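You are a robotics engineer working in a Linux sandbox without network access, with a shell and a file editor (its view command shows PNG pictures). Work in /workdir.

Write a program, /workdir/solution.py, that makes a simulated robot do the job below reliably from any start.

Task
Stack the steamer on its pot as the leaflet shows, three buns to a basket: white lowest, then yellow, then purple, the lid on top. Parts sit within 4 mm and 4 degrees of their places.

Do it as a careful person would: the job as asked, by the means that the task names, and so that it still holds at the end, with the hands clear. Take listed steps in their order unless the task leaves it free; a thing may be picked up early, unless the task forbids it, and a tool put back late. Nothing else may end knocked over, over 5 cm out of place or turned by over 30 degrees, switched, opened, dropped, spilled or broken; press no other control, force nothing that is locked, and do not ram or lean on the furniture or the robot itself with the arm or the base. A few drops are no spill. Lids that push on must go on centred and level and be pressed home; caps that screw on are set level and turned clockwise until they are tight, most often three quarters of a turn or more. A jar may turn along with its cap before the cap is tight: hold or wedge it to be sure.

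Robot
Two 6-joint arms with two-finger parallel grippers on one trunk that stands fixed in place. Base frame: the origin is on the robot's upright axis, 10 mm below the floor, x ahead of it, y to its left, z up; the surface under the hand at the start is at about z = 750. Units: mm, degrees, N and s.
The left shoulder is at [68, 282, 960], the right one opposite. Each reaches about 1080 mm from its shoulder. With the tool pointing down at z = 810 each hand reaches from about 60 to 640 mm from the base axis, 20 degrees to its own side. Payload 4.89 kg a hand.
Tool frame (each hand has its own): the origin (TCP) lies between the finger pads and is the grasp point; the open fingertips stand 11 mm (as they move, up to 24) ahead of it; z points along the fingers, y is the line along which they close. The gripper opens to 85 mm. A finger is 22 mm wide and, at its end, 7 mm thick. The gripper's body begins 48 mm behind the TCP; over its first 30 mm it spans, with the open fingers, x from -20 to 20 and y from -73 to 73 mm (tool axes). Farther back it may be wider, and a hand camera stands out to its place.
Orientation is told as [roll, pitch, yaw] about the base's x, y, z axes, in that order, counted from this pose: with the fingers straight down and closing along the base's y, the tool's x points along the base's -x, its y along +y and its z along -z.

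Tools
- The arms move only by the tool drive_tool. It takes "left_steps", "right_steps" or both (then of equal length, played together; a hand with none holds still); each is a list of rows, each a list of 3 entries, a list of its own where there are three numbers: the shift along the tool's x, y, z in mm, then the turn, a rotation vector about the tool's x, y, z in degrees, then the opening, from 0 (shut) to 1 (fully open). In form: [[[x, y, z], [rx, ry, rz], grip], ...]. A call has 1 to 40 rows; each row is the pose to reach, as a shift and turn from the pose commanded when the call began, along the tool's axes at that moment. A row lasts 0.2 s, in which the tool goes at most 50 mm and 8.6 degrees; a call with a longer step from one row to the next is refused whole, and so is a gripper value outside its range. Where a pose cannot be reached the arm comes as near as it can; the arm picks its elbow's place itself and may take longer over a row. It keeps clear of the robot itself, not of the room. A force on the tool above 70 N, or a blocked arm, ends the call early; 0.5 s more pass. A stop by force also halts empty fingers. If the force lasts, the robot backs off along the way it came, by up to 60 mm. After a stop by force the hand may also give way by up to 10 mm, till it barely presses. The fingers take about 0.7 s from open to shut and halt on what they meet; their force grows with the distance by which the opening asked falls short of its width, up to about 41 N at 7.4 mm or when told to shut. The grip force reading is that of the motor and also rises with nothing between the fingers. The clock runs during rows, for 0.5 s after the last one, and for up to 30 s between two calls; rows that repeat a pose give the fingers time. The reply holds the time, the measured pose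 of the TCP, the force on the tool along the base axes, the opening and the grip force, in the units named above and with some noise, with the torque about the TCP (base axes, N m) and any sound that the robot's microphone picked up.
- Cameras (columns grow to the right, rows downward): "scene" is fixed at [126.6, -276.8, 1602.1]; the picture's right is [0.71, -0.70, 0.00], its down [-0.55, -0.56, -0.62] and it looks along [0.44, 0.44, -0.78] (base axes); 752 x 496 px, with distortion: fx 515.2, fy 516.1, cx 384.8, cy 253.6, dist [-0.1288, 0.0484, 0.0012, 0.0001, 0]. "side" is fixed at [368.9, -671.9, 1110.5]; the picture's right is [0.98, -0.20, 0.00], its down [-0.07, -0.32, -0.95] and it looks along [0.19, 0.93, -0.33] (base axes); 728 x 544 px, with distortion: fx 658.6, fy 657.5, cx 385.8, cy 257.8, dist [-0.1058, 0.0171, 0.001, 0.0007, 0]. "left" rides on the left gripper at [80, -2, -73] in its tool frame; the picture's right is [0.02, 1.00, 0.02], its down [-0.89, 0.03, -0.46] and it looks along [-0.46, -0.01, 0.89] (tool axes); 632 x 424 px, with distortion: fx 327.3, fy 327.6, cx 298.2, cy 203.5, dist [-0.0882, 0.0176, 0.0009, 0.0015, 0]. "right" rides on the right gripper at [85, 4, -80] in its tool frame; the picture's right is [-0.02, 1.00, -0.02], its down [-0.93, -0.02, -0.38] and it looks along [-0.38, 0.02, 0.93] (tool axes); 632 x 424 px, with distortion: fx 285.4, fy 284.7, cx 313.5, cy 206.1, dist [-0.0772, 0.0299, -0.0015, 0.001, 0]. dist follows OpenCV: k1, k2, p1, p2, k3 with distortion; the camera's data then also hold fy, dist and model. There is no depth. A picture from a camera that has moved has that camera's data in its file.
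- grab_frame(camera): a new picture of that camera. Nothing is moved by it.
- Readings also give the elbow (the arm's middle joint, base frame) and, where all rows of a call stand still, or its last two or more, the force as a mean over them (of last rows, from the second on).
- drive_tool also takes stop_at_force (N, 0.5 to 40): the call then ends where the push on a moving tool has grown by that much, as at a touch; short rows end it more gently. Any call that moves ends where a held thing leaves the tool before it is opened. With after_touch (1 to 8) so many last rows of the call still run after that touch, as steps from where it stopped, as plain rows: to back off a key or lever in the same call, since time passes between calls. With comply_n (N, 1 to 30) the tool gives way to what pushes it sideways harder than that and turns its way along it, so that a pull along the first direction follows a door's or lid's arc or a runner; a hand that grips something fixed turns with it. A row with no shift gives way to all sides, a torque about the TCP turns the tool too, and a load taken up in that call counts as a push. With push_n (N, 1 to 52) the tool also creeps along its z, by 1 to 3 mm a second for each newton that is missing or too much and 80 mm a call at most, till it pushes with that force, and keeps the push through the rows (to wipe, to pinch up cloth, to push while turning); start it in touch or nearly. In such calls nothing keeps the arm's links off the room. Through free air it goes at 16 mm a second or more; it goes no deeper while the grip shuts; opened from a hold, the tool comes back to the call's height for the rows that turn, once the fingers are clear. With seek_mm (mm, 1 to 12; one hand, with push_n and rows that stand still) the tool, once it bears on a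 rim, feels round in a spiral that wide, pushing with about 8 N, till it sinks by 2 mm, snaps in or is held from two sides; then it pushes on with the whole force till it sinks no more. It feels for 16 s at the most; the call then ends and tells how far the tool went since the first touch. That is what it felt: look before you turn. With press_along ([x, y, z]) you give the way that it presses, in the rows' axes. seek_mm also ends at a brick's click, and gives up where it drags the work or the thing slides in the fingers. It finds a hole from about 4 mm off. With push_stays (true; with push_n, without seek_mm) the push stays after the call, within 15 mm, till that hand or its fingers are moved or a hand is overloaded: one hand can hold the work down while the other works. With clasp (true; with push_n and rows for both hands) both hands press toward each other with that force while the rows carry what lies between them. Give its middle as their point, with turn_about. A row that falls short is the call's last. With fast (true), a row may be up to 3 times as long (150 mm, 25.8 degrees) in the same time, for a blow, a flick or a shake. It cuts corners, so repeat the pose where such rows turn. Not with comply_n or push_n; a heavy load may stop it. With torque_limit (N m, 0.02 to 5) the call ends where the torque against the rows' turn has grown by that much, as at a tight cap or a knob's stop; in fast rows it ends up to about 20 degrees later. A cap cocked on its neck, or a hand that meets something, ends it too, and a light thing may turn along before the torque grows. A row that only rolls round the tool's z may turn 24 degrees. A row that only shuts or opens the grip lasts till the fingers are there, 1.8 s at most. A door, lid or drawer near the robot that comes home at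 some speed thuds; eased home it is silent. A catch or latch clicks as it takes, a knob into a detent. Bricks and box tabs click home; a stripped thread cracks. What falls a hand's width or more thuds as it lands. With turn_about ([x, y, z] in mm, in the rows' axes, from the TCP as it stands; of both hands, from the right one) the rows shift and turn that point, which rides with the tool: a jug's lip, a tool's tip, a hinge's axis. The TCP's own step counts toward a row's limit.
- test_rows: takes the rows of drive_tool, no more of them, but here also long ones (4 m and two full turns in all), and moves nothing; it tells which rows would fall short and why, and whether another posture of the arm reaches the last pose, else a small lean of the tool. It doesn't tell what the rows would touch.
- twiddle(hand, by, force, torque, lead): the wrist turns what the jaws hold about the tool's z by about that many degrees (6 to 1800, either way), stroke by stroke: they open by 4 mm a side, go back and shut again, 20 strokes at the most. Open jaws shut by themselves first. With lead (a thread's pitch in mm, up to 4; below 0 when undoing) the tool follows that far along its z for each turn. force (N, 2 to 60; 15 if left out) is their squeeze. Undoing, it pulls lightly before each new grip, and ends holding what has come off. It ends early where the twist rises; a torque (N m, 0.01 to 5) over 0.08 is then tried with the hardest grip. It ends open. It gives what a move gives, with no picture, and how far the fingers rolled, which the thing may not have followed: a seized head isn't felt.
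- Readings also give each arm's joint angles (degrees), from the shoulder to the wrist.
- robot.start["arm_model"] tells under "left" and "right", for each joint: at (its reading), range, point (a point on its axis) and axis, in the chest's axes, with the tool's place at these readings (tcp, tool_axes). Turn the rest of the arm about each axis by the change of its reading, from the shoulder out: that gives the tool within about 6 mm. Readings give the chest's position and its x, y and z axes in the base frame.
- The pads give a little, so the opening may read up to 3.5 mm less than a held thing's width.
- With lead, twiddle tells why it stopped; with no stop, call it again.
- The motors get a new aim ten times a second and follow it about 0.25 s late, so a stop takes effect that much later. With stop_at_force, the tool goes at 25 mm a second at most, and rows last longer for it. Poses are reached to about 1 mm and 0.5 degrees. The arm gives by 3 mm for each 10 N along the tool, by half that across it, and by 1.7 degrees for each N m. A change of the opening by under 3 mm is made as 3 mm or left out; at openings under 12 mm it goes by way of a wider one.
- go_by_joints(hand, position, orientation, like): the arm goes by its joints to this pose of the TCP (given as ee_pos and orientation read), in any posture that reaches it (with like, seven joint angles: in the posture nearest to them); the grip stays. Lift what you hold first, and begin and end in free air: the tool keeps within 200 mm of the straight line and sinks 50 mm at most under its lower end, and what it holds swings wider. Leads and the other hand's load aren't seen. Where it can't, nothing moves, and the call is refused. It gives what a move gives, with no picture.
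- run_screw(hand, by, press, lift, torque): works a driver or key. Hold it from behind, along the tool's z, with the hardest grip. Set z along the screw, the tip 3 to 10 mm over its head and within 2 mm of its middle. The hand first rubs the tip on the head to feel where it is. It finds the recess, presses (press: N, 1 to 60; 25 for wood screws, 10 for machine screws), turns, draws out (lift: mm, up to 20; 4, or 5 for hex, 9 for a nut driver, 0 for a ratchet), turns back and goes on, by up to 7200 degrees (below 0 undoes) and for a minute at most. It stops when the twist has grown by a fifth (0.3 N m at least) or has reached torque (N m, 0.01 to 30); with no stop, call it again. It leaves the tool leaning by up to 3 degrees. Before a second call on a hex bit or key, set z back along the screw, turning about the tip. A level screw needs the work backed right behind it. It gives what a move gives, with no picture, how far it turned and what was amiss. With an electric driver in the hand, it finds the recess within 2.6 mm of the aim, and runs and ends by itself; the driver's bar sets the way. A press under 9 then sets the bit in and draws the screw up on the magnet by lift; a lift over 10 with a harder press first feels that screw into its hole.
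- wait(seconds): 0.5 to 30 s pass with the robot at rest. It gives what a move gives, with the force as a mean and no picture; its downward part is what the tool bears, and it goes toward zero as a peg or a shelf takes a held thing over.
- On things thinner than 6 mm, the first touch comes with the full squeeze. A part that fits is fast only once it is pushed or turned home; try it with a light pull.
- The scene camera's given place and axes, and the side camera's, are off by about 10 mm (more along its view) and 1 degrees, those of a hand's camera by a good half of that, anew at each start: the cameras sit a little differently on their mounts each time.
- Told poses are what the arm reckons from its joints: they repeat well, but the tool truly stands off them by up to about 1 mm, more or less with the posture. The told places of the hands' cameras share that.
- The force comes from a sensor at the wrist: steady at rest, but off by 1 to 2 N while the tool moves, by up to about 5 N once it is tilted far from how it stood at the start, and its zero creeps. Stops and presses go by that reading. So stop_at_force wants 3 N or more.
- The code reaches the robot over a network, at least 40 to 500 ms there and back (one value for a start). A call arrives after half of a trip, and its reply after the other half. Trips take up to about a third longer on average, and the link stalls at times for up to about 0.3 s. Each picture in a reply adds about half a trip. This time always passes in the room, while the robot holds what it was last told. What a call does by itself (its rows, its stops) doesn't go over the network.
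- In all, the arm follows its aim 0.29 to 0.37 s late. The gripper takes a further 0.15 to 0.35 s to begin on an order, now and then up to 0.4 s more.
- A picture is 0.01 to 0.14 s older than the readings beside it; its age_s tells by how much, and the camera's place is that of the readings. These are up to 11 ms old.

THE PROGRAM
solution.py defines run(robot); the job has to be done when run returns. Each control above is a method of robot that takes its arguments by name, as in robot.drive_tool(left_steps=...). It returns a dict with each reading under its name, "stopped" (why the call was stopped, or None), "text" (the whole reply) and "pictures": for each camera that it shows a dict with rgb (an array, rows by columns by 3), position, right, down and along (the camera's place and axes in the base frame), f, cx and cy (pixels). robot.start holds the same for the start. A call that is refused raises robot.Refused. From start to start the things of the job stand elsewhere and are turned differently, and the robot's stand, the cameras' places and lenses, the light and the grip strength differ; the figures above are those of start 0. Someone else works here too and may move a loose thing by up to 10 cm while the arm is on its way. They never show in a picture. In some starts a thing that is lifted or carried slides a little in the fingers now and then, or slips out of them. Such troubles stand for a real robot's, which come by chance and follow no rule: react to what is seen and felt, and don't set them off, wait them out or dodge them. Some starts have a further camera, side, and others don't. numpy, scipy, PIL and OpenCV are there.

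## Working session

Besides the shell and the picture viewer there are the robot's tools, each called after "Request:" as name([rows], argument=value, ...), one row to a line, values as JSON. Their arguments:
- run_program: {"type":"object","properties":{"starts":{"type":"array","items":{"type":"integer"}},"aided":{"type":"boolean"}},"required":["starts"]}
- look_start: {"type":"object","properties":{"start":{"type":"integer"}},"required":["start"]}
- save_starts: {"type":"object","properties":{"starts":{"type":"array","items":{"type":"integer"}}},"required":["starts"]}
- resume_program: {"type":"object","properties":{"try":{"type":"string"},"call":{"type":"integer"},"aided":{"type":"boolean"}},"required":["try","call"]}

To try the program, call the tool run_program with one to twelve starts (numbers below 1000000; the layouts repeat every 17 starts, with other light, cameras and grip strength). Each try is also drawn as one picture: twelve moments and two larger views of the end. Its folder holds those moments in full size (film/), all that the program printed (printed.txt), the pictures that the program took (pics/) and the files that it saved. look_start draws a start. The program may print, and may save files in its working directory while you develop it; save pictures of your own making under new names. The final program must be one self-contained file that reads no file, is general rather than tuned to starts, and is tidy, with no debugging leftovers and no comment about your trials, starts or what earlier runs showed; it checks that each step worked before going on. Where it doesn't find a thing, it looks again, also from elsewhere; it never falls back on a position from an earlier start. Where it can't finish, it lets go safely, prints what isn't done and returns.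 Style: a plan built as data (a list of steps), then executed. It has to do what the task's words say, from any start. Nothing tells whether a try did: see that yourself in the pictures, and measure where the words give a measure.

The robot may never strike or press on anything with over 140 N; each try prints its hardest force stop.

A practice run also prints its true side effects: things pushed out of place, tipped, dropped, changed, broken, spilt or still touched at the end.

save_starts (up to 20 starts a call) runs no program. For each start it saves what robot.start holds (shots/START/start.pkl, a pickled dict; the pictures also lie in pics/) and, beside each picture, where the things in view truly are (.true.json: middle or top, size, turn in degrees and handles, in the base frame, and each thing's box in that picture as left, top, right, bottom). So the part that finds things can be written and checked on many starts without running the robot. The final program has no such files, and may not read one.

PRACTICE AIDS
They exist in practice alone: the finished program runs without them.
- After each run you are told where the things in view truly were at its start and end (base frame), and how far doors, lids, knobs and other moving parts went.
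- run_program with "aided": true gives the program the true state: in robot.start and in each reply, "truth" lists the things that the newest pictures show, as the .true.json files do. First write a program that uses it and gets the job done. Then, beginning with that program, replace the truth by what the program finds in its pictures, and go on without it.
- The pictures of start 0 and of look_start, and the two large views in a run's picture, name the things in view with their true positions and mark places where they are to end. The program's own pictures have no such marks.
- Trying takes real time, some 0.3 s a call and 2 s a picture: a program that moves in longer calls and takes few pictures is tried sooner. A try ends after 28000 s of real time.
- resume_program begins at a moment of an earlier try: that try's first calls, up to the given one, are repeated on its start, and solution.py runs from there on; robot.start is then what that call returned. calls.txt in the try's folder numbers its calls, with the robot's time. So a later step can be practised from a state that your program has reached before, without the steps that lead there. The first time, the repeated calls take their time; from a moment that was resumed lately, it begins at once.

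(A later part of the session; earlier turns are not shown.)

```bash
cd /workdir && cat src/a_head.py src/b_const.py src/h_space.py src/g_arm.py
```

```text
"""Stack a bamboo steamer on its pot: three baskets with three buns each, then the lid.

The hand cameras are first calibrated on the table top. Every part is then found by fitting
its known shape to pictures, and each step of PLAN is repeated until pictures confirm it.
Lengths are in mm and angles in degrees, in the robot's base frame.
"""
import copy
import functools
import itertools
import math
from collections import Counter
from dataclasses import dataclass, field, replace

import cv2
import numpy as np
from scipy.ndimage import maximum_filter
from scipy.optimize import least_squares
from scipy.spatial import cKDTree
from scipy.spatial.distance import cdist
from scipy.spatial.transform import Rotation


@dataclass(frozen=True)
class Step:
    """Put a part of this kind on this tier; a bun goes to the slot at this angle."""
    kind: str
    tier: int
    slot: float = 0.0

    def __str__(self):
        return f'{self.kind} bun in basket {self.tier}' if self.kind in BUNS else f'{self.kind} on tier {self.tier}'


BUNS = ('white', 'yellow', 'purple')

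# As in the leaflet, all slats run along the pot's x axis, square to its handles, and the
# slots' angles are counted from that axis.
PLAN = [Step('basket', 1), Step('white', 1, 150), Step('white', 1, 270), Step('white', 1, 30),
        Step('basket', 2), Step('yellow', 2, 150), Step('yellow', 2, 270), Step('yellow', 2, 30),
        Step('basket', 3), Step('purple', 3, 150), Step('purple', 3, 270), Step('purple', 3, 30),
        Step('lid', 4)]
COVERS = [step for step in PLAN if step.kind not in BUNS]
ATTEMPTS = 12

FULL_OPENING = 85.0
ROW_SHIFT, ROW_TURN = 45.0, 7.8
ROUGH_TABLE = 745.0
HEADROOM = 380.0  # the hands travel no higher than this over the table

# Views for calibration: roll, pitch and yaw of the tool, its distance, and its aim's offset.
CALIBRATION_VIEWS = [((0, -10, 0), 360, (40, 0)), ((0, 15, 85), 250, (0, -30)), ((22, 25, 20), 300, (-40, -50)),
                     ((0, 28, 0), 230, (-30, 0)), ((-22, 20, -20), 330, (0, 50)), ((0, 15, -85), 370, (-40, 20))]

# Views over the whole table, in rows: x, y, roll and pitch of the tool.
SURVEY_VIEWS = {'right': [[(600, 0, 0, 20), (600, -120, 0, 20), (600, -240, -8, 20)],
                          [(680, -240, 0, -15), (680, -120, 0, -15), (680, 0, 0, -15)]],
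                'left': [[(640, 360, 22, 26), (640, 240, 10, 26), (640, 120, 0, 26)],
                         [(760, 130, 0, -15), (760, 250, 8, -10), (760, 370, 20, -5)]]}


# ---------------------------------------------------------------- room to move

def crowding(gaps, wanted):
    """A cost that grows as gaps fall short of what is wanted, and steeply once they close."""
    return float(np.sum(np.maximum(wanted - gaps, 0) ** 2 + 60 * np.maximum(1.5 - gaps, 0)))


def sphere_gap(a, b):
    return (cdist(a[0], b[0]) - a[1][:, None] - b[1]).min()


class Obstacles:
    """What a hand has to keep clear of: parts, points of clutter, and the table."""

    def __init__(self, things, clutter, table):
        self.things, self.clutter, self.table = things, cKDTree(clutter), table

    def without(self, thing):
        return Obstacles([t for t in self.things if norm(t.middle - thing.middle) > 1], self.clutter.data, self.table)

    def gaps(self, middles, radii):
        """The least gap between the spheres and each obstacle."""
        gaps = [(thing.distances(middles) - radii).min() for thing in self.things]
        gaps.append((self.clutter.query(middles, distance_upper_bound=120)[0] - radii - 10).min())
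        gaps.append((middles[:, 2] - radii)[radii > 0].min() - self.table - 8)
        return np.array(gaps)

    def hidden_share(self, thing, eye):
        """How much of a thing the parts hide from an eye."""
        face = thing.middle + thing.radius * DISC @ swing(UP, eye - thing.middle).T
        rays = np.linspace(face, eye, 50).reshape(-1, 3)
        return np.any([t.distances(rays).reshape(50, -1) < 0 for t in self.things], (0, 1)).mean()

    def clear_height(self, arm, pose):
        """The lowest height, from the pose's own up, at which the arm and its load have room."""
        options = []
        for z in np.arange(pose.pos[2], max(pose.pos[2] + 1, self.table + HEADROOM), 25.0):
            gap = self.gaps(*arm.spheres(arm.within_reach(pose.at_height(z)), held=arm.held)).min()
            options.append((gap - 0.01 * z, z))
            if gap > 25:
                break
        return max(options)[1]

    def route(self, arm, goal):
        """Waypoints to the goal, over whatever lies between.

        With a load, or where the elbow would swing back, the hand goes no higher than need be.
        """
        ends = [arm.pose.pos[2], goal.pos[2]]
        start, end = (pose.at_height(max(ends)) for pose in (arm.pose, goal))
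        if arm.held or max(arm.posture(start).exposure, arm.posture(end).exposure) > 80:
            start, end = start.at_height(min(ends)), end.at_height(min(ends))
        line = [start] + arm.line(start, end)[:-1] + [end]
        heights = np.array([self.clear_height(arm, pose) for pose in line])
        heights[[0, -1]] = np.maximum(heights[[0, -1]], ends)
        heights = maximum_filter(heights, 3)
        heights = np.minimum(np.maximum.accumulate(heights), np.maximum.accumulate(heights[::-1])[::-1])
        bends = abs(np.r_[heights[0] - ends[0], np.diff(heights, 2), heights[-1] - ends[1]]) > 1
        return [arm.within_reach(line[k].at_height(heights[k])) for k in np.flatnonzero(bends)] + [goal]


# ---------------------------------------------------------------- grasps

@dataclass(frozen=True)
class Handling:
    """How a kind of part is taken: where it is pinched, and how the hand may lean."""
    radius: float
    height: float
    width: float
    depth: float   # how far the fingertips pass the pinched place
    play: float    # extra opening on the way in
    hover: float   # height from which it is approached
    leans: tuple


HANDLING = {'basket': Handling(WALL_RADIUS, 52.0, 11.5, 17.0, 24.0, 70.0, (0, 12, 24, 33, 42, 50)),
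            'lid': Handling(0.0, KNOB_HEIGHT, 2 * KNOB_RADIUS, 10.0, 26.0, 55.0, (0, 15, 30, 40, 48, 55)),
            **dict.fromkeys(BUNS, Handling(0.0, BUN_WAIST, 2 * BUN_RADIUS, 7.0, 14.0, 75.0, (0, 10, 20, 30, 42)))}
RELEASE_PLAY = 7.0
ANGLES = np.arange(0, 360, 15)
TURNS = [Pose(np.zeros(3), spin(UP * angle)) for angle in ANGLES]

# Cost of letting a bun go at a tilt: it falls upright, stays on its side, or rolls onto its top.
TILT_COST = {0: 0, 35: 15, 48: 70, 56: 350, 88: 350, 98: 130, 112: 130, 124: 350}


@dataclass
class Grasp:
    arm: Arm
    pick: Pose
    place: Pose
    cost: float
    aside: bool = False  # the place is on the table, not on the stack


def holds(thing, leans):
    """Yields the leans and tool poses, in the thing's frame, that pinch it across its y axis."""
    handling = HANDLING[thing.kind]
    for lean in sorted({side * lean for lean in leans for side in (1, -1)}, key=abs):
        axes = tool_axes(0, lean, 0)
        back = tip_length(handling.width * thing.scale) - handling.depth * (1 - abs(lean) / 200)
        for y in {handling.radius, -handling.radius}:
            yield lean, Pose(np.array([0, y, handling.height]) * thing.scale - back * axes[:, 2], axes)


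def pose_cost(arm, pose, height, opening, obstacles):
    """How awkward it is to come down to a pose from that height."""
    posture = arm.posture(pose)
    if not posture.possible:
        return math.inf
    above = arm.posture(pose.at_height(height))
    failures = sum(norm(pose.pos - bad.pos) < 40 and norm(spin_vector(pose.axes.T @ bad.axes)) < 25
                   for bad in arm.failures)
    return (crowding(obstacles.gaps(*arm.spheres(pose, opening)), 9.0) + 60 * failures
            + 2 * max(25 - posture.slack, 0) + max(15 - above.slack, 0)
            + 0.15 * above.exposure + 12 * (posture.twist / 170) ** 2)


def best_grasp(arm, thing, goal, obstacles):
    """The arm's least awkward way to take the thing and set it on the goal."""
    handling, best = HANDLING[thing.kind], Grasp(arm, None, None, math.inf)
    width, height = handling.width * thing.scale, goal.pos[2] + handling.height + handling.hover
    rest = obstacles.without(thing)
    for lean, hold in holds(thing, handling.leans):
        if 0.7 * abs(lean) > best.cost:
            break
        picks, places = ([frame @ turn @ hold for turn in TURNS] for frame in (thing.pose, goal))
        costs = np.add.outer([pose_cost(arm, pose, height, width + handling.play, obstacles) for pose in picks],
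                             [pose_cost(arm, pose, height, width + RELEASE_PLAY, rest)
                              if arm.posture(pose.at_height(height)).slack > 12 else math.inf for pose in places])
        costs += 0.7 * abs(lean)
        if not thing.is_bun:
            costs[abs(wrap(ANGLES[:, None] - ANGLES, PERIOD[thing.kind])) > 4] = math.inf
        i, j = np.unravel_index(costs.argmin(), costs.shape)
        if costs[i, j] < best.cost:
            best = Grasp(arm, picks[i], places[j], costs[i, j])
    return best


def righting_grasp(arm, bun, spots, obstacles):
    """The arm's best way to take a bun and lay it on one of the spots, turned towards upright."""
    handling, rest = HANDLING[bun.kind], obstacles.without(bun)
    opening, picks, places = handling.width * bun.scale + handling.play, [], []

    def rated(foot, hold, among):
        poses = [Pose(foot) @ turn @ hold for turn in TURNS]
        return [(pose_cost(arm, pose, pose.pos[2] + handling.hover, opening, among), pose) for pose in poses]

    room = np.min([apart(spots, thing.middle) - thing.radius for thing in rest.things], 0)
    free = spots[np.argsort(apart(spots, np.median(spots, 0)) + np.interp(room, [30, 35, 100], [2000, 200, 0]))]
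    for lean, hold in holds(bun, (0, 15, 30, 45, 60)):
        picks += [(cost + 0.3 * abs(lean), pose)
                  for cost, pose in rated(bun.middle - UP * (BUN_WAIST + 2), hold, obstacles)]
        places += sorted(((cost + 0.3 * abs(lean) + 20 * rank, pose) for rank, spot in enumerate(free[:3])
                          for cost, pose in rated(spot + 6 * UP, hold, rest)), key=lambda option: option[0])[:1]
    best = Grasp(arm, None, None, math.inf)
    for (taking, pick), (laying, place) in itertools.product(picks, places):
        axis = bun.pose.axis @ pick.axes
        tilt = angle_between(place.axes @ axis, UP)
        slant = np.interp(abs(axis[1]), [0, 0.3, 0.7, 1], [0, 30, 250, 60])
        cost = taking + laying + slant + np.interp(tilt, list(TILT_COST), list(TILT_COST.values()))
        if cost < best.cost:
            best = Grasp(arm, pick, place, cost, aside=True)
    return best

# ---------------------------------------------------------------- arms

class Setback(Exception):
    """An attempt at a step has gone wrong; the step may be tried afresh."""


@dataclass
class Posture:
    slack: float        # reach to spare, mm
    twist: float        # last joint
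    bearing: float      # direction of the arm's plane
    joints: np.ndarray  # elbow and the three wrist joints
    exposure: float     # how far the arm stands out beside or behind the shoulder, where no camera looks
    possible: bool


class Arm:
    """One arm with its gripper and hand camera."""

    def __init__(self, robot, side):
        self.robot, self.side, self.reply = robot, side, robot.start
        model = robot.start['arm_model'][side]
        point, axis = np.array(model['point']), np.array(model['axis'])
        self.base = point[0] + robot.start['chest position']
        self.upper = norm(np.cross(point[3] - point[1], axis[1]))
        self.fore = norm(np.cross(point[4] - point[3], axis[1]))
        self.sidestep = (point[5] - point[0]) @ axis[1]
        self.wrist = abs((point[6] - point[5]) @ axis[5])
        self.tool = abs((model['tcp'] - point[5]) @ axis[6])
        self.outward = np.sign(self.base[1])
        self.asked_opening = min(self.opening, FULL_OPENING)
        self.camera_error = None
        self.held = None  # the thing in the fingers, posed in the tool's frame
        self.failures = []  # poses at which a grasp went wrong
        view = View(robot.start['pictures'].get(side) or self.picture())
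        self.mount = self.pose.inverse() @ Pose(view.pos, view.axes)

    @property
    def pose(self):
        return Pose(np.array(self.reply[self.side + '_ee_pos'], float),
                    tool_axes(*self.reply[self.side + '_orientation']))

    @property
    def opening(self):
        return self.reply[self.side + '_opening']

    def load(self, pose=None):
        """The held thing in the base frame, now or with the tool at this pose."""
        return self.held.at((pose or self.pose) @ self.held.pose)

    def hold(self, thing):
        self.held = thing.at(self.pose.inverse() @ thing.pose)

    def picture(self):
        return self.robot.grab_frame(camera=self.side)['pictures'][self.side]

    def look(self, other=None):
        """A new view of the hand camera, with the fingers, and the other arm if given, masked."""
        view = View(self.picture())
        if self.camera_error is not None:
            view = view.corrected(self.camera_error)
        for box in finger_boxes(self.opening):
            view.hide(self.pose.place(box_corners(box)), 20 if self.camera_error is None else 5)
        if other:
            for middle, radius in zip(*other.spheres(other.pose, other.opening)):
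                view.hide_ball(middle, max(radius, 6.0))
            if other.held:
                view.hide(other.load().shell())
        return view

    def aiming(self, target, distance, axes):
        """The tool pose with these axes whose camera looks straight at the target."""
        return Pose(target - axes @ (self.mount.pos + distance * self.mount.axis), axes)

    def posture(self, pose):
        """Inverse kinematics, elbow up."""
        third = pose.pos - self.tool * pose.axis
        span = max(apart(third, self.base), abs(self.sidestep) + 1)
        bearing = heading(third - self.base) - math.degrees(math.asin(self.sidestep / span))
        ahead, across = toward(bearing), toward(bearing + 90)
        link = unit(ahead * -pose.axis[2] + UP * (pose.axis @ ahead))
        second = third - self.wrist * link
        first = second - self.sidestep * across
        out, up = (first - self.base) @ ahead, first[2] - self.base[2]
        reach = math.hypot(out, up)
        bend = (reach ** 2 + self.upper ** 2 - self.fore ** 2) / (2 * reach * self.upper)
        rise = math.atan2(up, out) + math.acos(min(1.0, bend))
        elbow = self.base + self.upper * (math.cos(rise) * ahead + math.sin(rise) * UP)
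        twist = math.degrees(math.atan2(-link @ pose.axes[:, 1], -link @ pose.axes[:, 0]))
        slack = self.upper + self.fore - reach
        forward, aside, _ = (np.linspace(elbow, first, 5) - self.base).T * [[1], [self.outward], [1]]
        beside_shoulder = np.minimum(160 - forward, aside + 35).max()
        return Posture(slack, twist, bearing, np.array([elbow, first, second, third]),
                       exposure=np.maximum([beside_shoulder, aside[0], aside[-1]], 0) @ [4.0, 0.3, 0.3],
                       possible=slack > 3 and out > 150 and abs(twist) < 168)

    def within_reach(self, pose):
        """The pose, drawn in towards the shoulder if the arm is too short for it."""
        for _ in range(8):
            posture = self.posture(pose)
            if posture.slack > 3:
                break
            pose = pose.shifted(toward(posture.bearing) * (posture.slack - 4))
        return pose

    def spheres(self, pose, opening=FULL_OPENING, held=None):
        """Middles and radii of spheres that stand for the hand, the arm and a held thing."""
        hand, load = hand_spheres(opening), held.shell() if held else np.zeros((0, 3))
        elbow, first, second, third = self.posture(pose).joints
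        inward = second - first
        parts = [(pose.place(hand[:, :3]), hand[:, 3]), (pose.place(load), 0.0),
                 ([pose.place(self.mount.pos - 12 * self.mount.axis)], 30.0),
                 (np.linspace(self.base, elbow, 6) + inward, 60.0), ([elbow + inward], 88.0),
                 (np.linspace(elbow, first, 6), 55.0), ([first, second, third], 70.0)]
        return np.vstack([m for m, _ in parts]), np.concatenate([np.broadcast_to(r, len(m)) for m, r in parts])

    def line(self, start, end, pace=1.0):
        """One pose per row from start to end, eased, turning the way the last joint allows."""
        first, last = (Rotation.from_matrix(p.axes @ FINGERS_DOWN).as_euler('xyz', degrees=True)
                       for p in (start, end))
        before, after = self.posture(start), self.posture(end)
        unwound = after.twist + after.bearing - before.twist - before.bearing
        turn, shift = last - first, end.pos - start.pos
        turn[2] = unwound + wrap(turn[2] - unwound)
        degrees = math.sqrt(turn @ turn + abs(turn[0] * turn[2]))
        for count in itertools.count(int(max(norm(shift) / ROW_SHIFT, degrees / ROW_TURN) / pace)):
            steps = np.r_[0.0, 0.5, np.ones(count), 0.5]
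            poses = [self.within_reach(Pose(start.pos + share * shift, tool_axes(*(first + share * turn))))
                     for share in np.cumsum(steps) / steps.sum()]
            if norm(np.diff([pose.pos for pose in poses], axis=0)).max() <= ROW_SHIFT:
                return poses[1:]

    def drive(self, rows, **options):
        self.reply = self.robot.drive_tool(**{self.side + '_steps': rows}, **options)
        return self.reply['stopped']

    def follow(self, poses, opening=None, **options):
        """Pass through the poses, one per row. Returns why it stopped early, if it did."""
        if opening is not None:
            self.asked_opening = opening
        while poses:
            back, rows = self.pose.inverse(), []
            for pose in poses[:40]:
                step = back @ pose
                turn = spin_vector(step.axes)
                if rows and norm(turn) > 160:
                    break
                rows.append([step.pos.tolist(), turn.tolist(), self.asked_opening / FULL_OPENING])
            poses = poses[len(rows):]
            stopped = self.drive(rows, **options)
            if stopped:
                return stopped
        return None

    def move(self, *waypoints, opening=None, pace=1.0):
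        """Move through free air. Where something is in the way, back off from it."""
        start = self.pose
        poses = [pose for leg in zip((start,) + waypoints, waypoints) for pose in self.line(*leg, pace)]
        stopped = self.follow(poses + poses[-1:], opening)
        if stopped:
            reached = np.argmin([norm(pose.pos - self.pose.pos) for pose in poses])
            self.follow(self.line(self.pose, ([start] * 2 + poses)[reached], 0.4))
            raise Setback(f'the {self.side} hand was stopped: {stopped}')
        if norm(self.pose.pos - self.within_reach(waypoints[-1]).pos) > 12:
            raise Setback(f'the {self.side} hand fell short')

    def feel(self, pose, force, pace=0.11):
        """Creep to the pose; tells whether a touch ended the move."""
        return bool(self.follow(self.line(self.pose, pose, pace), stop_at_force=force))

    def grip(self, opening):
        self.asked_opening = opening
        self.drive([[[0, 0, 0], [0, 0, 0], opening / FULL_OPENING]] * 3)
```

```bash
cd /workdir && cat dev_trace.py dev_drop.py mk.sh tr.sh acc.py; ls runs | tail -30
```

```text
import pickle, traceback, time as _time
np.set_printoptions(suppress=True,precision=1,linewidth=200)
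class Recorder:
    def __init__(s, robot):
        s.r=robot; s.start=robot.start; s.Refused=robot.Refused; s.log=[]; s.truth=[]; s.t=0; s.lines=[]
    def say(s,*a): s.lines.append(f'{len(s.log)} {s.t:.0f}s '+' '.join(f'{x:.2f}' if isinstance(x,float) else str(x) for x in a))
    def __getattr__(s, name):
        def call(**kw):
            r=getattr(s.r,name)(**kw); s.t=r.get('time_s',s.t)
            q=dict(r); q['pictures']={c:{**p,'rgb':cv2.imencode('.png',p['rgb'])[1]} for c,p in r.get('pictures',{}).items()}
            s.log.append((name,kw,q))
            if name=='grab_frame': s.truth=r.get('truth',[])
            if r.get('stopped') and 'as much as' not in r['stopped']: s.say('STOP',r['stopped'])
            for l in r.get('text','').split('\n'):
                if l and name!='grab_frame' and not l.startswith(('left_','right_','time_s','chest','stop')) and 'joints allow' not in l: s.say('TEXT',l[:200])
            return r
        return call
    def err(s,th):
        T=[t for t in s.truth if 'centre' in t and 'board' not in t['name'] and th.kind in t['name']]
        if not T: return ''
        c=th.place(UP*HEIGHT[th.kind]/2); t=min(T,key=lambda t:norm(c-t['centre']))
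        return f"| err {c-t['centre']} tilt {th.tilt:.1f}/{t['tilt']}"+(f" yaw {wrap(heading(th.pose.axes[:,0])-t['yaw'],PERIOD[th.kind]):.1f}" if not th.is_bun else '')
_run=run
def _rpy(p): return Rotation.from_matrix(p.axes@FINGERS_DOWN).as_euler('xyz',degrees=True).round()
def run(robot):
    rec=Recorder(robot); G=globals(); states={}
    def hook(owner,name,after=None,before=None):
        f=owner[name] if owner is G else getattr(owner,name,None)
        if f is None: return
        def g(*a,**k):
            b=before(*a,**k) if before else None
            r=f(*a,**k)
            if after: after(r,b,*a,**k)
            return r
        if owner is G: G[name]=g
        else: setattr(owner,name,g)
    def snap(j): states[len(rec.log)]=dict(table=j.table,clutter=j.clutter,cal={h:a.camera_error for h,a in j.arms.items()},things=[(t.kind,t.pose.pos,t.pose.axes,t.scale) for t in j.stack+j.loose+[a.load() for a in j.arms.values() if a.held]])
    G['print']=lambda *a:rec.say('PRINT',*a)
    hook(Job,'attempt',before=lambda j,s:(rec.say('== ',s,s.slot),snap(j)))
    hook(Job,'survey',lambda r,b,j:(snap(j),rec.say('survey',j.table,round(j.pot.scale*1000),j.pot.pose.pos,''.join(sorted(t.kind[0].upper() if t.doubtful else t.kind[0] for t in j.loose)),len(j.clutter))))
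    hook(Job,'choose',lambda r,b,*a:rec.say('choose',r[0].middle.round(),r[1].arm.side,round(r[1].cost),_rpy(r[1].pick),_rpy(r[1].place)))
    hook(Job,'examine',before=lambda j,t:(snap(j),rec.say('examine',t.kind,t.middle.round(),t.support)))
    hook(Job,'adopt',before=lambda j,t:rec.say('examined',*((t.kind,t.middle.round(),t.support,rec.err(t)) if t else ['REJECT'])))
    hook(Job,'approach',lambda r,b,*a:rec.say('approach',r[0].middle,rec.err(r[0])))
    hook(Job,'check_hold',lambda r,b,j,a:(snap(j),rec.say('hold',a.held.middle-b.middle,spin_vector(a.held.pose.axes@b.pose.axes.T),a.held.support,rec.err(a.load()))),lambda j,a:(snap(j),a.held)[1])
    hook(Job,'stand_aside',lambda r,b,j,a,sw,*w,**k:rec.say('aside',a.side,a.pose.pos.round(),round(sphere_gap(a.spheres(a.pose),sw)),round(a.posture(a.pose).exposure)))
    hook(Job,'find_again',lambda r,b,j,t,*a,**k:rec.say(' again',t.kind,*((r.middle-t.middle,r.support,rec.err(r)) if r else ['NONE'])))
    for nm in('is_seated','fills_slot'): hook(G,nm,lambda r,b,t,g,*a:(norm(t.middle-g.middle)<20 or not t.is_bun) and rec.say('sits' if r else 'MISSED',t.kind,t.middle-g.middle,t.support,misturn(t,g) if not t.is_bun else '',rec.err(t)))
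    hook(Arm,'feel',lambda r,b,a,p,*x,**k:rec.say('feel',r,a.pose.pos-p.pos,np.array(a.reply[a.side+'_force'])-b),lambda a,*x,**k:a.reply[a.side+'_force'])
    hook(Arm,'grip',lambda r,b,a,o:rec.say('grip',float(o),a.opening,a.reply[a.side+'_finger_force'],np.array(a.reply[a.side+'_force'])-b),lambda a,*x,**k:a.reply[a.side+'_force'])
    try:
        if 'dev_before' in G: dev_before(rec)
        _run(rec)
    except Exception: rec.say('CRASH',traceback.format_exc())
    finally:
        pickle.dump((rec.start,rec.log),open('log.pkl','wb')); pickle.dump(states,open('states.pkl','wb'))
        open('trace.txt','w').write('\n'.join(rec.lines)+'\n')

def dev_before(rec):
    """practice only: let chosen parts fall in mid-air, as a slip would"""
    pick=Job.pick_up; n=[0]; rng=np.random.default_rng(int(rec.start['left_ee_pos'][0]*10))
    def f(j,thing,grasp):
        pick(j,thing,grasp); step=j.todo[0]; a=grasp.arm
        if grasp.aside or step in seen or PLAN.index(step) not in WHICH: return
        seen.add(step); goal=grasp.place.raised(HANDLING[thing.kind].hover); W=j.obstacles.route(a,goal)
        path=[p for leg in zip([a.pose]+W,W) for p in a.line(*leg,.7)]
        swept=[np.concatenate(part) for part in zip(*(a.spheres(p,held=a.held) for p in path))]; o=j.other(a)
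        if sphere_gap(o.spheres(o.pose),swept)<40: j.stand_aside(o,swept,False)
        k=int(rng.uniform(0,.9)*len(path)); back=a.pose.inverse(); rows=[]
        if k>3: a.follow(path[:k-3]); path=path[k-3:]; back=a.pose.inverse()
        a.follow(path[:5],opening=85); a.grip(0)
        rec.say('PRINT DROP',thing.kind,round(a.pose.pos[2]-j.table),round(apart(a.pose.pos,j.pot.middle)))
        raise Setback('dropped')
    seen=set(); Job.pick_up=f
WHICH=(0,1,2,4,5,6,9,12)
#!/bin/bash
cd /workdir; cat src/*.py "$@" > solution.py; python3 -c "import solution" && wc -l solution.py
#!/bin/bash
for d in /workdir/runs/$1*; do echo "## $(basename $d) $(tail -1 $d/trace.txt | cut -d' ' -f1,2)"; grep -E "${2:-PRINT|STOP|TEXT|MISSED|CRASH|NONE|survey|examine|Error|File}" $d/trace.txt | grep -v 'is stacked' | cut -c1-${3:-150} | head -${4:-25}; done
from lib import *
# accuracy of the final stack from the logged truth
for d in sorted(glob.glob('runs/'+sys.argv[1]+'*')):
    R=Replay(d[5:]); B={}
    for c in R.calls:
        T=R.truth(c); pots=[t for t in T if kind_of(t)=='pot']
        if pots: pot=true_thing(pots[0])
        for t in T:
            if kind_of(t) in BUNS and c>60 and apart(pot.middle,np.array(t['centre']))<60:
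                l=pot.pose.local(np.array(t['centre'])); B[(kind_of(t),round((heading(l)-30)/120)%3)]=min(norm((l-toward(a)*36*pot.scale)[:2]) for a in(30,150,270))
    print(d[5:],np.array(list(B.values())).round(1))
019_start213
020_start212
021_start212
022_start212
023_start212
024_start300
024_start301
024_start302
024_start303
024_start304
024_start305
024_start306
024_start307
024_start308
024_start309
024_start310
024_start311
025_start311
026_start311
027_start306
027_start311
027_start312
027_start313
027_start314
027_start315
027_start316
027_start327
028_start205
028_start320
028_start325
```

```bash
cd /workdir && cat src/c_geom.py src/e_shapes.py src/f_know.py
```

```text
# ---------------------------------------------------------------- geometry

UP = np.array([0.0, 0.0, 1.0])
FINGERS_DOWN = np.diag([-1.0, 1.0, -1.0])


def norm(v):
    return np.linalg.norm(v, axis=-1)


def unit(v):
    return v / np.maximum(norm(v), 1e-9)[..., None]


def wrap(angle, period=360.0):
    return (angle + period / 2) % period - period / 2


def heading(v):
    return math.degrees(math.atan2(v[1], v[0]))


def toward(angle):
    return np.array([math.cos(math.radians(angle)), math.sin(math.radians(angle)), 0.0])


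def circle(count):
    return np.array([toward(360 * k / count) for k in range(count)])


def spin(vector):
    return Rotation.from_rotvec(vector, degrees=True).as_matrix()


def spin_vector(matrix):
    return Rotation.from_matrix(matrix).as_rotvec(degrees=True)


def angle_between(a, b):
    return math.degrees(math.atan2(norm(np.cross(a, b)), a @ b))


def swing(a, b):
    """The shortest rotation that takes direction a to direction b."""
    return spin(unit(np.cross(a, b)) * angle_between(a, b))


def tool_axes(roll, pitch, yaw):
    return Rotation.from_euler('xyz', [roll, pitch, yaw], degrees=True).as_matrix() @ FINGERS_DOWN


def apart(a, b):
    """Distance as seen from above."""
    return norm((a - b)[..., :2])


def tip_length(opening):
    """How far the fingertips stand ahead of the TCP; they swing on an arc."""
    return math.sqrt(57.0 ** 2 - (opening / 2 - 6.0) ** 2) - 32.8


def finger_boxes(opening):
    """The pads and their links, each as x, y and z spans in the tool frame."""
    half, tip = opening / 2, tip_length(opening)
    one_side = [((-11, 11), (half, half + 8), (tip - 20, tip)),
                ((-11, 11), (half, half + 15), (tip - 38, tip - 20)),
                ((-14, 14), (half + 2, half + 30), (tip - 52, tip - 36)),
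                ((-20, 20), (half - 14, max(half + 31, 54)), (tip - 78, tip - 50))]
    return [(x, (side * y[0], side * y[1]), z) for side in (1, -1) for x, y, z in one_side]


@functools.lru_cache
def hand_spheres(opening):
    """Rows of x, y, z and radius in the tool frame: the corners of the fingers, then the body."""
    half, tip = opening / 2, tip_length(opening)
    corners = [(11, 0, 0), (11, 7.5, 0), (0, 7.5, 0), (11, 8, 10), (0, 8, 10), (11, 0, 18), (11, 13, 20),
               (0, 13, 20), (11, 19, 30), (11, 0, 37), (13, 24, 38), (0, 24, 38), (13, 28, 44), (19.5, 2, 43),
               (19.5, 13, 43), (13.5, 31, 52), (0, 31, 52)]
    quarter = [(x, half + y, tip - back, 0) for x, y, back in corners]
    quarter += [(0, half + 12, tip - 75, 20), (0, 45, -80, 22), (0, 0, -100, 42), (18, 0, -135, 45), (0, 0, -190, 45)]
    return np.unique([(i * x, j * y, z, r) for x, y, z, r in quarter for i in (1, -1) for j in (1, -1)], axis=0)


def box_corners(box):
    return np.array(list(itertools.product(*box)), float)


@dataclass(frozen=True, eq=False)
class Pose:
    pos: np.ndarray
    axes: np.ndarray = field(default_factory=lambda: np.eye(3))

    def __matmul__(self, other):
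        return Pose(self.place(other.pos), self.axes @ other.axes)

    def inverse(self):
        return Pose(-self.pos @ self.axes, self.axes.T)

    def place(self, points):
        return self.pos + points @ self.axes.T

    def local(self, points):
        return (points - self.pos) @ self.axes

    def shifted(self, shift):
        return Pose(self.pos + shift, self.axes)

    def raised(self, height):
        return self.shifted(height * UP)

    def at_height(self, z):
        return self.raised(z - self.pos[2])

    @property
    def axis(self):
        return self.axes[:, 2]


# ---------------------------------------------------------------- shapes
# All parts share one scale, which is measured; the figures are for a basket of radius 80.

RADIUS = 80.0
WALL_RADIUS = 74.0       # middle of the basket's wall, where it is pinched
MOUTH_RADIUS = 68.6
BASKET_FLOOR = 14.0
HANDLE_HEIGHT = 55.0
SLOT_RADIUS = 36.0       # of the circle on which the buns sit
SEAT_PLAY = 2.0          # how far a tier can stand off the one below
LID_DOME = {23.5: 35.0, 37.5: 34.0, 51.5: 31.0, 65.5: 26.5, 74.0: 21.5}  # radius: height
KNOB_RADIUS, KNOB_HEIGHT = 14.0, 48.0
BUN_RADIUS, BUN_WAIST = 21.3, 12.0
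BUN_PROFILE = [(18.3, 0), (20.6, 4), (21.3, 10), (20.6, 16), (18.3, 22), (14.5, 26.7), (9.0, 30.1), (3.0, 31.8)]
HEIGHT = {'pot': 78.0, 'basket': 60.0, 'lid': 56.0, **dict.fromkeys(BUNS, 32.0)}
SEAT = {'pot': 70.0, 'basket': 52.0}

# Each part as upright rings: inner radius, outer radius, top, and the ring's place along y.
RINGS = {'pot': [(-99, 82.4, 78, 0), (-99, 29, 60, 86), (-99, 29, 60, -86)],
         'basket': [(MOUTH_RADIUS, RADIUS, 60, 0)],
         'lid': [(-99, RADIUS, 22, 0), (-99, 58, 30, 0), (-99, KNOB_RADIUS, 55, 0)],
         **dict.fromkeys(BUNS, [(-99, BUN_RADIUS, 20, 0), (-99, 15, 31, 0)])}

# The turn after which a part fits as before. At turns in between, the lid tends to catch and jump.
PERIOD = {'pot': 180.0, 'basket': 180.0, 'lid': 18.0}

# Angles and radii of the light and the dark flecks in the lid's grain.
LIGHT_FLECKS = [(23, 70), (26, 55), (36, 61), (40, 55), (73, 44), (85, 55), (98, 59), (104, 34),
                (121, 46), (131, 59), (151, 43), (158, 54), (186, 45), (201, 71), (214, 62), (220, 70),
                (249, 49), (255, 56), (299, 70), (300, 63), (313, 70), (337, 69), (339, 55)]
DARK_FLECKS = [(0, 71), (21, 58), (32, 56), (43, 62), (81, 42), (82, 71), (92, 56), (113, 46),
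               (126, 40), (144, 62), (153, 33), (159, 42), (208, 63), (208, 71), (229, 72), (234, 47),
               (262, 56), (263, 69), (283, 69), (284, 48), (307, 70), (323, 41), (331, 68), (345, 57)]

# Weights on the logarithms of red, green and blue that make a surface stand out.
BRIGHT = np.array([0.4, 0.4, 0.2])
GREY = np.array([-0.7, -0.7, 1.4])
BUN_TONE = {'white': np.array([-0.1, -0.3, 1.1]), 'yellow': np.array([0.8, 0.4, -0.9]),
            'purple': np.array([0.1, -1.0, 0.9])}

# Ranges of red to green and of green to blue, as logarithms.
BAMBOO = ((0.05, 0.5), (0.1, 0.7))
TINT = {'pot': ((-0.25, 0.25), (-0.25, 0.3)), 'basket': BAMBOO, 'lid': BAMBOO,
        'white': ((-0.15, 0.22), (-0.14, 0.28)), 'yellow': ((-0.05, 0.48), (0.6, 3.0)),
        'purple': ((0.12, 0.8), (-1.0, -0.22))}


@dataclass(frozen=True, eq=False)
class Edge:
    """A circular edge. It shows while the line of sight's outward slope is within `slopes`."""
    radius: float
    height: float
    tone: np.ndarray = None  # what is stronger inside it than outside; None for any contrast
    slopes: tuple = (-9.0, 9.0)
    reach: float = math.inf  # from how far it can be made out


EDGES = {'pot': [Edge(82.4, 69.3, GREY, (-1.0, 9.0)), Edge(82.4, 69.3, None, (-1.0, 9.0)), Edge(70.4, 77.0)],
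         'basket': [Edge(MOUTH_RADIUS, 59.7, -BRIGHT, (-0.1, 9.0)), Edge(80.0, 51.5, None, (-0.7, 9.0)),
                    Edge(73.2, 57.8, BRIGHT, (0.2, 9.0)), Edge(71.6, 59.6, None, (-9.0, -1.1)),
                    Edge(74.2, 52.0, -BRIGHT, (0.5, 9.0)), Edge(69.0, 45.7, -BRIGHT, (-9.0, -0.1)),
                    Edge(79.9, 0.3, None, (0.2, 9.0))],
         'lid': [Edge(80.0, 21.0, None, (-2.0, 9.0)), Edge(KNOB_RADIUS, 54.0, -BRIGHT, (-9.0, 0.1)),
                 Edge(80.0, 0.0, None, (0.2, 9.0)), Edge(74.4, 21.5, -BRIGHT, (-0.9, 9.0), 225),
                 Edge(66.1, 26.5, -BRIGHT, (-0.9, 9.0), 225)],
         **{colour: [Edge(BUN_RADIUS, BUN_WAIST, tone)] for colour, tone in BUN_TONE.items()}}


RIM_POINTS = circle(96)
DISC = np.concatenate([circle(6) * 0.3, circle(12) * 0.65, circle(18)])
BUN_SURFACE = np.concatenate([circle(48) * r + UP * z for r, z in BUN_PROFILE])


@dataclass(eq=False)
class Thing:
    """A part, with its pose at the middle of its underside."""
    kind: str
    pose: Pose
    scale: float
    support: float = 0.0    # share of its visible outline that the last fit found
    doubtful: bool = False  # it may lie on another face, or be something else

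    @property
    def is_bun(self):
        return self.kind in BUNS

    @property
    def radius(self):
        return self.scale * (BUN_RADIUS if self.is_bun else RADIUS)

    @property
    def middle(self):
        return self.place(UP * (BUN_WAIST if self.is_bun else HEIGHT[self.kind] * 0.7))

    @property
    def top(self):
        return self.place(UP * HEIGHT[self.kind])

    @property
    def tilt(self):
        return angle_between(self.pose.axis, UP)

    @property
    def is_upset(self):
        return self.is_bun and self.tilt > 35

    def place(self, points):
        return self.pose.place(points * self.scale)

    def at(self, pose):
        return replace(self, pose=pose)

    def turned(self, rotation):
        """The same thing, turned about its middle."""
        return self.at(Pose(self.middle + rotation @ (self.pose.pos - self.middle), rotation @ self.pose.axes))

    def upright(self):
        return self.turned(swing(self.pose.axis, UP))

    def distances(self, points):
        """How far points are from the thing; below zero inside it."""
        inner, outer, top, offset = np.transpose(RINGS[self.kind])[..., None] * self.scale
        x, y, z = self.pose.local(points).T
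        r = np.hypot(x, y - offset)
        beyond = np.array([np.maximum(inner - r, r - outer), np.maximum(-z, z - top)])
        return (np.hypot(*np.maximum(beyond, 0)) + np.minimum(beyond.max(0), 0)).min(0)

    def shell(self):
        """Points that span the thing."""
        if self.is_bun:
            return self.place(BUN_SURFACE[::6])
        rings = [(RADIUS, 0), (RADIUS / 2, 0), (RADIUS, RINGS[self.kind][0][2])]
        return self.place(np.concatenate([RIM_POINTS[::4] * r + UP * z for r, z in rings]))

    def adjusted(self, change):
        """Shifted along x, y and z, tipped about its own x and y, and grown by so many percent."""
        tipped = self.turned(spin(self.pose.axes[:, :2] @ change[3:5]))
        return replace(tipped, pose=tipped.pose.shifted(change[:3]), scale=self.scale * (1 + change[5] / 100))

def has_tint(thing, views):
    """Whether a thing has the colour of its kind; of a basket, the rim counts."""
    colours = []
    for view in views:
        if thing.kind == 'basket':
            points = thing.place(RIM_POINTS * 71 + UP * HEIGHT['basket'])
        else:
            points = thing.middle + 0.7 * thing.radius * DISC @ swing(UP, view.pos - thing.middle).T
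        pixels = view.project(points)
        colours.extend(sample(view.log, pixels)[view.shows(pixels)])
    if len(colours) <= 5:
        return False
    return all(low < ratio < high for ratio, (low, high) in zip(np.median(-np.diff(colours), 0), TINT[thing.kind]))


def confirmed(thing, views, expected=False):
    """A fitted thing, if it has the outline, colour and marks of its kind; else None.

    A thing that was expected there needs no marks. Where they show, they tell how it is turned.
    """
    least = (0.45 if thing.is_bun else 0.6) if expected else 0.66
    if thing.support < least or not has_tint(thing, views):
        return None
    if thing.is_bun:
        return thing
    if thing.kind == 'lid' and not expected and slats(thing, views) is not None:
        return None
    angle = {'pot': handles, 'basket': slats, 'lid': grain}[thing.kind](thing, views)
    if angle is None:
        return thing if expected or thing.kind == 'lid' else None
    return thing.turned(spin(wrap(angle, PERIOD[thing.kind]) * thing.pose.axis))


def distinct(things):
    """Of things that claim the same room, the one that fits best."""
    kept = []
    for thing in sorted(things, key=lambda t: (t.doubtful, -t.support)):
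        if all(thing.is_bun != other.is_bun or norm(thing.middle - other.middle) > 30 for other in kept):
            kept.append(thing)
    return kept


def recognise(kind, views, centre, half, scale, growth=0.0, lenient=False):
    """The things of a kind that stand about as high as the centre, within a square round it.

    If lenient, what only resembles such a thing is included as doubtful.
    """
    found = []
    for guess in candidates(kind, views, centre, half, scale, 3 if kind in ('pot', 'lid') else 8):
        thing = fit(guess, views, growth=growth)
        sure = confirmed(thing, views)
        if sure:
            found.append(sure)
        elif lenient and thing.support > 0.3 and any(has_tint(thing, [view]) for view in views):
            found.append(replace(thing, doubtful=True))
    return distinct(found)


def fit_any_way_up(thing, views):
    """Fit a thing that may have fallen: a bun on any face, another part leaning on something."""
    if thing.is_bun:
        shift, tilts = 3.0, {0: 1, 25: 4, 65: 6, 105: 10, 155: 6}
    else:
        shift, tilts = 12.0, {0: 1, 18: 6, 36: 10}
    fits = [fit(thing.upright().turned(spin(tilt * axis)), views, shift, shift, 12)
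            for tilt, count in tilts.items() for axis in circle(count)]
    fits = [fit(rough, views, shift / 2, shift / 2, 5) for rough in sorted(fits, key=lambda t: t.support)[-6:]]
    fits.append(fit(fits[-1].upright(), views, shift, shift))
    return max(fits, key=lambda t: t.support + np.interp(t.tilt, [0, 5, 30, 45, 85, 95], [8, 3, 3, -3, -3, 0]) / 100)


def stereo_points(first, second):
    """Points of whatever has texture in both views."""
    focal, baseline = 250.0, norm(second.pos - first.pos)
    right = unit(second.pos - first.pos)
    down = unit(np.cross(first.axes[:, 2] + second.axes[:, 2], right))
    rays = level_grid(UP * focal, 480, 1.0)[270:-270, :-180] @ np.array([right, down, np.cross(right, down)])
    images, usable = [], []
    for view in (first, second):
        pixels = view.project(view.pos + rays)
        grey = sample(view.log, pixels) @ BRIGHT
        detail = (grey - blur(grey, 4)) * view.shows(pixels)
        images.append(np.clip(128 + 600 * detail, 0, 255).astype(np.uint8))
        usable.append(cv2.erode(view.shows(pixels).astype(np.uint8), np.ones((9, 9))) > 0)
    matcher = cv2.StereoBM_create(160, 13)
    matcher.setUniquenessRatio(20)
    matcher.setSpeckleWindowSize(150)
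    matcher.setSpeckleRange(16)
    disparity = matcher.compute(*images) / 16.0
    rows, columns = np.nonzero(usable[0] & (disparity > 25))
    good = usable[1][rows, columns - disparity[rows, columns].astype(int)]
    rows, columns = rows[good], columns[good]
    return first.pos + rays[rows, columns] * baseline / disparity[rows, columns, None]


def solid_cells(clouds, size=15.0):
    """Middles of the cubic cells that at least two of the point clouds fill."""
    filled = []
    for cloud in clouds:
        cells, counts = np.unique(np.round(cloud[::3] / size).astype(int), axis=0, return_counts=True)
        filled.append(cells[counts >= 3])
    cells, counts = np.unique(np.concatenate(filled), axis=0, return_counts=True)
    return cells[counts >= 2] * size
```

```bash
cd /workdir && for d in runs/024* runs/027*; do echo -n "$(basename $d): "; grep ' choose ' $d/trace.txt | sed -E 's/.*\] (left|right) ([0-9]+) .*/\2/' | tr '\n' ' '; echo; done; grep -E 'PRINT|choose|examined|survey' runs/028_start205/trace.txt | cut -c1-170 | sed -n 1,70p
```

```text
024_start300: 32 32 23 24 57 19 21 23 28 54 62 22 33 54 38 27 
024_start301: 21 28 39 24 25 7 27 24 24 14 27 27 24 49 30 
024_start302: 1 28 22 18 1 28 17 18 17 35 17 31 40 100 9 9 
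024_start303: 0 25 25 32 46 23 24 17 81 17 32 33 32 29 56 14 
024_start304: 3 29 16 19 228 263 227 365 281 449 51 30 5 28 29 29 27 27 26 30 28 24 0 
024_start305: 2 24 15 18 0 24 15 22 3 24 15 18 12 
024_start306: 2 28 23 23 25 38 22 22 22 10 21 23 32 29 29 29 29 29 29 29 29 29 29 28 7 123 123 126 128 123 122 124 123 127 129 131 
024_start307: 1 33 20 37 45 120 9 32 38 23 8 30 47 35 18 
024_start308: 1 34 90 22 9 37 46 22 75 60 34 47 22 28 
024_start309: 11 32 17 26 34 34 17 43 15 36 21 51 45 
024_start310: 2 34 17 19 19 34 17 22 9 33 37 19 49 61 60 
024_start311: 5 26 15 23 5 24 16 19 36 25 24 17 27 5 5 936 89 486 293 168 103 3 3 3 238 189 196 1 188 1 0 1 1 1 1 1 1 133 184 1 
027_start306: 2 28 22 23 23 38 22 22 22 10 21 23 32 36 
027_start311: 5 24 15 18 5 24 16 18 36 25 24 17 27 
027_start312: 1 38 18 19 5 38 18 27 2 39 22 37 11 
027_start313: 8 23 17 18 0 23 15 18 26 23 15 21 11 
027_start314: 0 23 33 17 17 1 23 15 17 9 23 16 16 9 
027_start315: 2 20 23 48 5 20 27 39 41 20 8 20 22 27 11 
027_start316: 1 27 16 17 19 38 26 16 19 11 26 16 33 22 
027_start327: 2 34 17 19 19 33 21 22 9 32 38 20 51 
54 100s survey 737.28 966 [668.5 145.8 737.7] bbblpppwwwyyy 495
58 118s choose [824. 314. 786.] left 1 [  0.   0. -45.] [-0.  0. 24.]
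67 137s PRINT DROP basket 162 72
67 137s PRINT basket on tier 1: dropped
97 182s survey 737.28 966 [668.5 145.6 737.6] bbblpppwwwyyy 431
101 201s choose [788. 268. 786.] left 2 [ 0.  0. -4.] [-0.  0. 54.]
122 244s choose [664. -50. 757.] right 30 [-0. 20. 45.] [   0.   20. -126.]
132 268s PRINT DROP white 134 176
132 268s PRINT white bun in basket 1: dropped
161 309s survey 737.28 966 [668.  145.8 737.5] Wbblpppwwyyy 490
165 328s choose [801. -90. 757.] right 38 [ -0.  20. -45.] [   0.   20. -126.]
186 377s choose [ 567. -159.  757.] right 20 [ 0. 20. 15.] [-0. 20. -6.]
195 398s PRINT DROP white 185 58
195 398s PRINT white bun in basket 1: dropped
224 441s survey 737.28 966 [668.  145.8 737.7] WWbblpppyyy 575
237 483s examined white [ 727. -107.  757.] 0.91 | err [ 0.3  0.4 -0.1] tilt 0.0/0
237 483s choose [ 727. -107.  757.] right 21 [  0.  20. -31.] [-0. 20. -6.]
265 548s examined white [ 794. -136.  763.] 0.93 | err [ 0.2 -0.1 -1. ] tilt 151.4/151
265 548s choose [ 794. -136.  763.] right 295 [   0.    0. -135.] [-0. 60. 45.]
287 611s examined white [ 572. -161.  764.] 0.92 | err [ 0.2 -0.8 -0.6] tilt 115.5/115
287 611s choose [ 572. -161.  764.] right 64 [   0.   60. -105.] [  0. -30.  15.]
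307 670s examined white [798. -91. 757.] 0.88 | err [ 0.8  0.2 -0.3] tilt 0.0/0
307 670s choose [798. -91. 757.] right 23 [  0.  20. -32.] [  0.  20. 114.]
330 727s choose [682. 525. 787.] left 9 [-0.  0. 32.] [ -0.  -0. -51.]
338 745s PRINT DROP basket 161 270
338 745s PRINT basket on tier 2: dropped
367 787s survey 737.28 966 [668.  145.8 737.8] bblpppyyy 418
371 804s choose [685. 511. 787.] left 9 [-0. -0. 31.] [ -0.  -0. -51.]
392 850s choose [683.   2. 757.] right 30 [  0.  20. -15.] [   0.   20. -126.]
403 880s PRINT DROP yellow 235 28
403 880s PRINT yellow bun in basket 2: dropped
432 923s survey 737.28 966 [668.  145.8 737.9] blpppyy 551
445 961s examined yellow [649. 161. 880.] 0.95 | err [ 1.3 -0.2 -1.2] tilt 11.1/0
445 961s choose [649. 161. 880.] right 38 [ -6.  30. -48.] [   0.   20. -126.]
466 1011s choose [799.   5. 757.] right 22 [ -0.  20. -60.] [-0. 20. -6.]
475 1031s PRINT DROP yellow 223 154
475 1031s PRINT yellow bun in basket 2: dropped
504 1073s survey 737.28 966 [666.8 145.1 738.1] Yblpppy 474
508 1090s choose [ 649. -198.  757.] right 21 [ 0. 20. 75.] [-0. 20. -6.]
534 1158s examined yellow [846. 191. 749.] 0.95 | err [ 0.3  0.1 -0.2] tilt 0.0/0
534 1158s choose [846. 191. 749.] left 24 [ -0. -20. -59.] [ -0. -20. -66.]
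555 1211s choose [865. 503. 786.] left 8 [ 0. -0.  5.] [ -0.  -0. -36.]
576 1257s choose [551. -41. 757.] right 30 [ 0. 20. 15.] [   0.   20. -126.]
587 1286s PRINT DROP purple 285 134
587 1286s PRINT purple bun in basket 3: dropped
616 1326s survey 737.28 966 [666.8 145.1 738.2] PPlp 467
620 1338s choose [ 780. -176.  757.] right 30 [  0.  20. -15.] [   0.   20. -126.]
648 1409s examined purple [617.  63. 753.] 0.89 | err [ 0.6 -0.1 -0.3] tilt 19.5/17
648 1409s choose [687. 173. 931.] left 28 [   0.   30. -126.] [-0. 30. -6.]
668 1459s choose [617.  63. 753.] left 522 [-13. -26.  53.] [   0.  -42. -126.]
679 1491s PRINT purple bun in basket 3: the part met something on the way down
715 1558s survey 737.28 966 [667.1 146.  738. ] PPl 551
728 1592s examined purple [496. 151. 749.] 0.99 | err [ 0.7  0.5 -0. ] tilt 0.0/0
728 1592s choose [496. 151. 749.] right 31 [  0.  20. 106.] [   0.   20. -126.]
757 1667s examined purple [617.  62. 753.] 0.94 | err [ 0.5  0.4 -0.1] tilt 19.2/17
757 1667s choose [688. 176. 931.] right 47 [   0.   20. -126.] [  0.  20. 114.]
778 1724s choose [617.  62. 753.] left 506 [-13. -26.  52.] [   0.  -42. -126.]
790 1760s PRINT purple bun in basket 3: the part met something on the way down
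826 1828s survey 737.28 966 [667.4 147.6 738.4] Pl 442
839 1863s examined purple [617.  62. 753.] 0.94 | err [ 0.7  0.3 -0.2] tilt 20.5/17
839 1863s choose [617.  62. 753.] left 499 [-13. -25.  52.] [   0.  -42. -126.]
851 1900s PRINT purple bun in basket 3: the part met something on the way down
887 1968s survey 737.28 966 [667.7 148.8 738.1] Pl 468
900 2002s examined purple [617.  62. 753.] 0.97 | err [ 0.9  0.5 -0.2] tilt 20.6/17
900 2002s choose [617.  62. 753.] left 491 [-15. -25.  53.] [   0.  -42. -126.]
912 2040s PRINT purple bun in basket 3: the part met something on the way down
948 2108s survey 737.28 966 [668.2 149.8 738.2] Pl 503
961 2142s examined purple [617.  61. 753.] 0.96 | err [ 0.2  0.6 -0.2] tilt 21.0/18
961 2142s choose [617.  61. 753.] left 490 [-13. -24.  52.] [   0.  -42. -126.]
973 2180s PRINT purple bun in basket 3: the part met something on the way down
```

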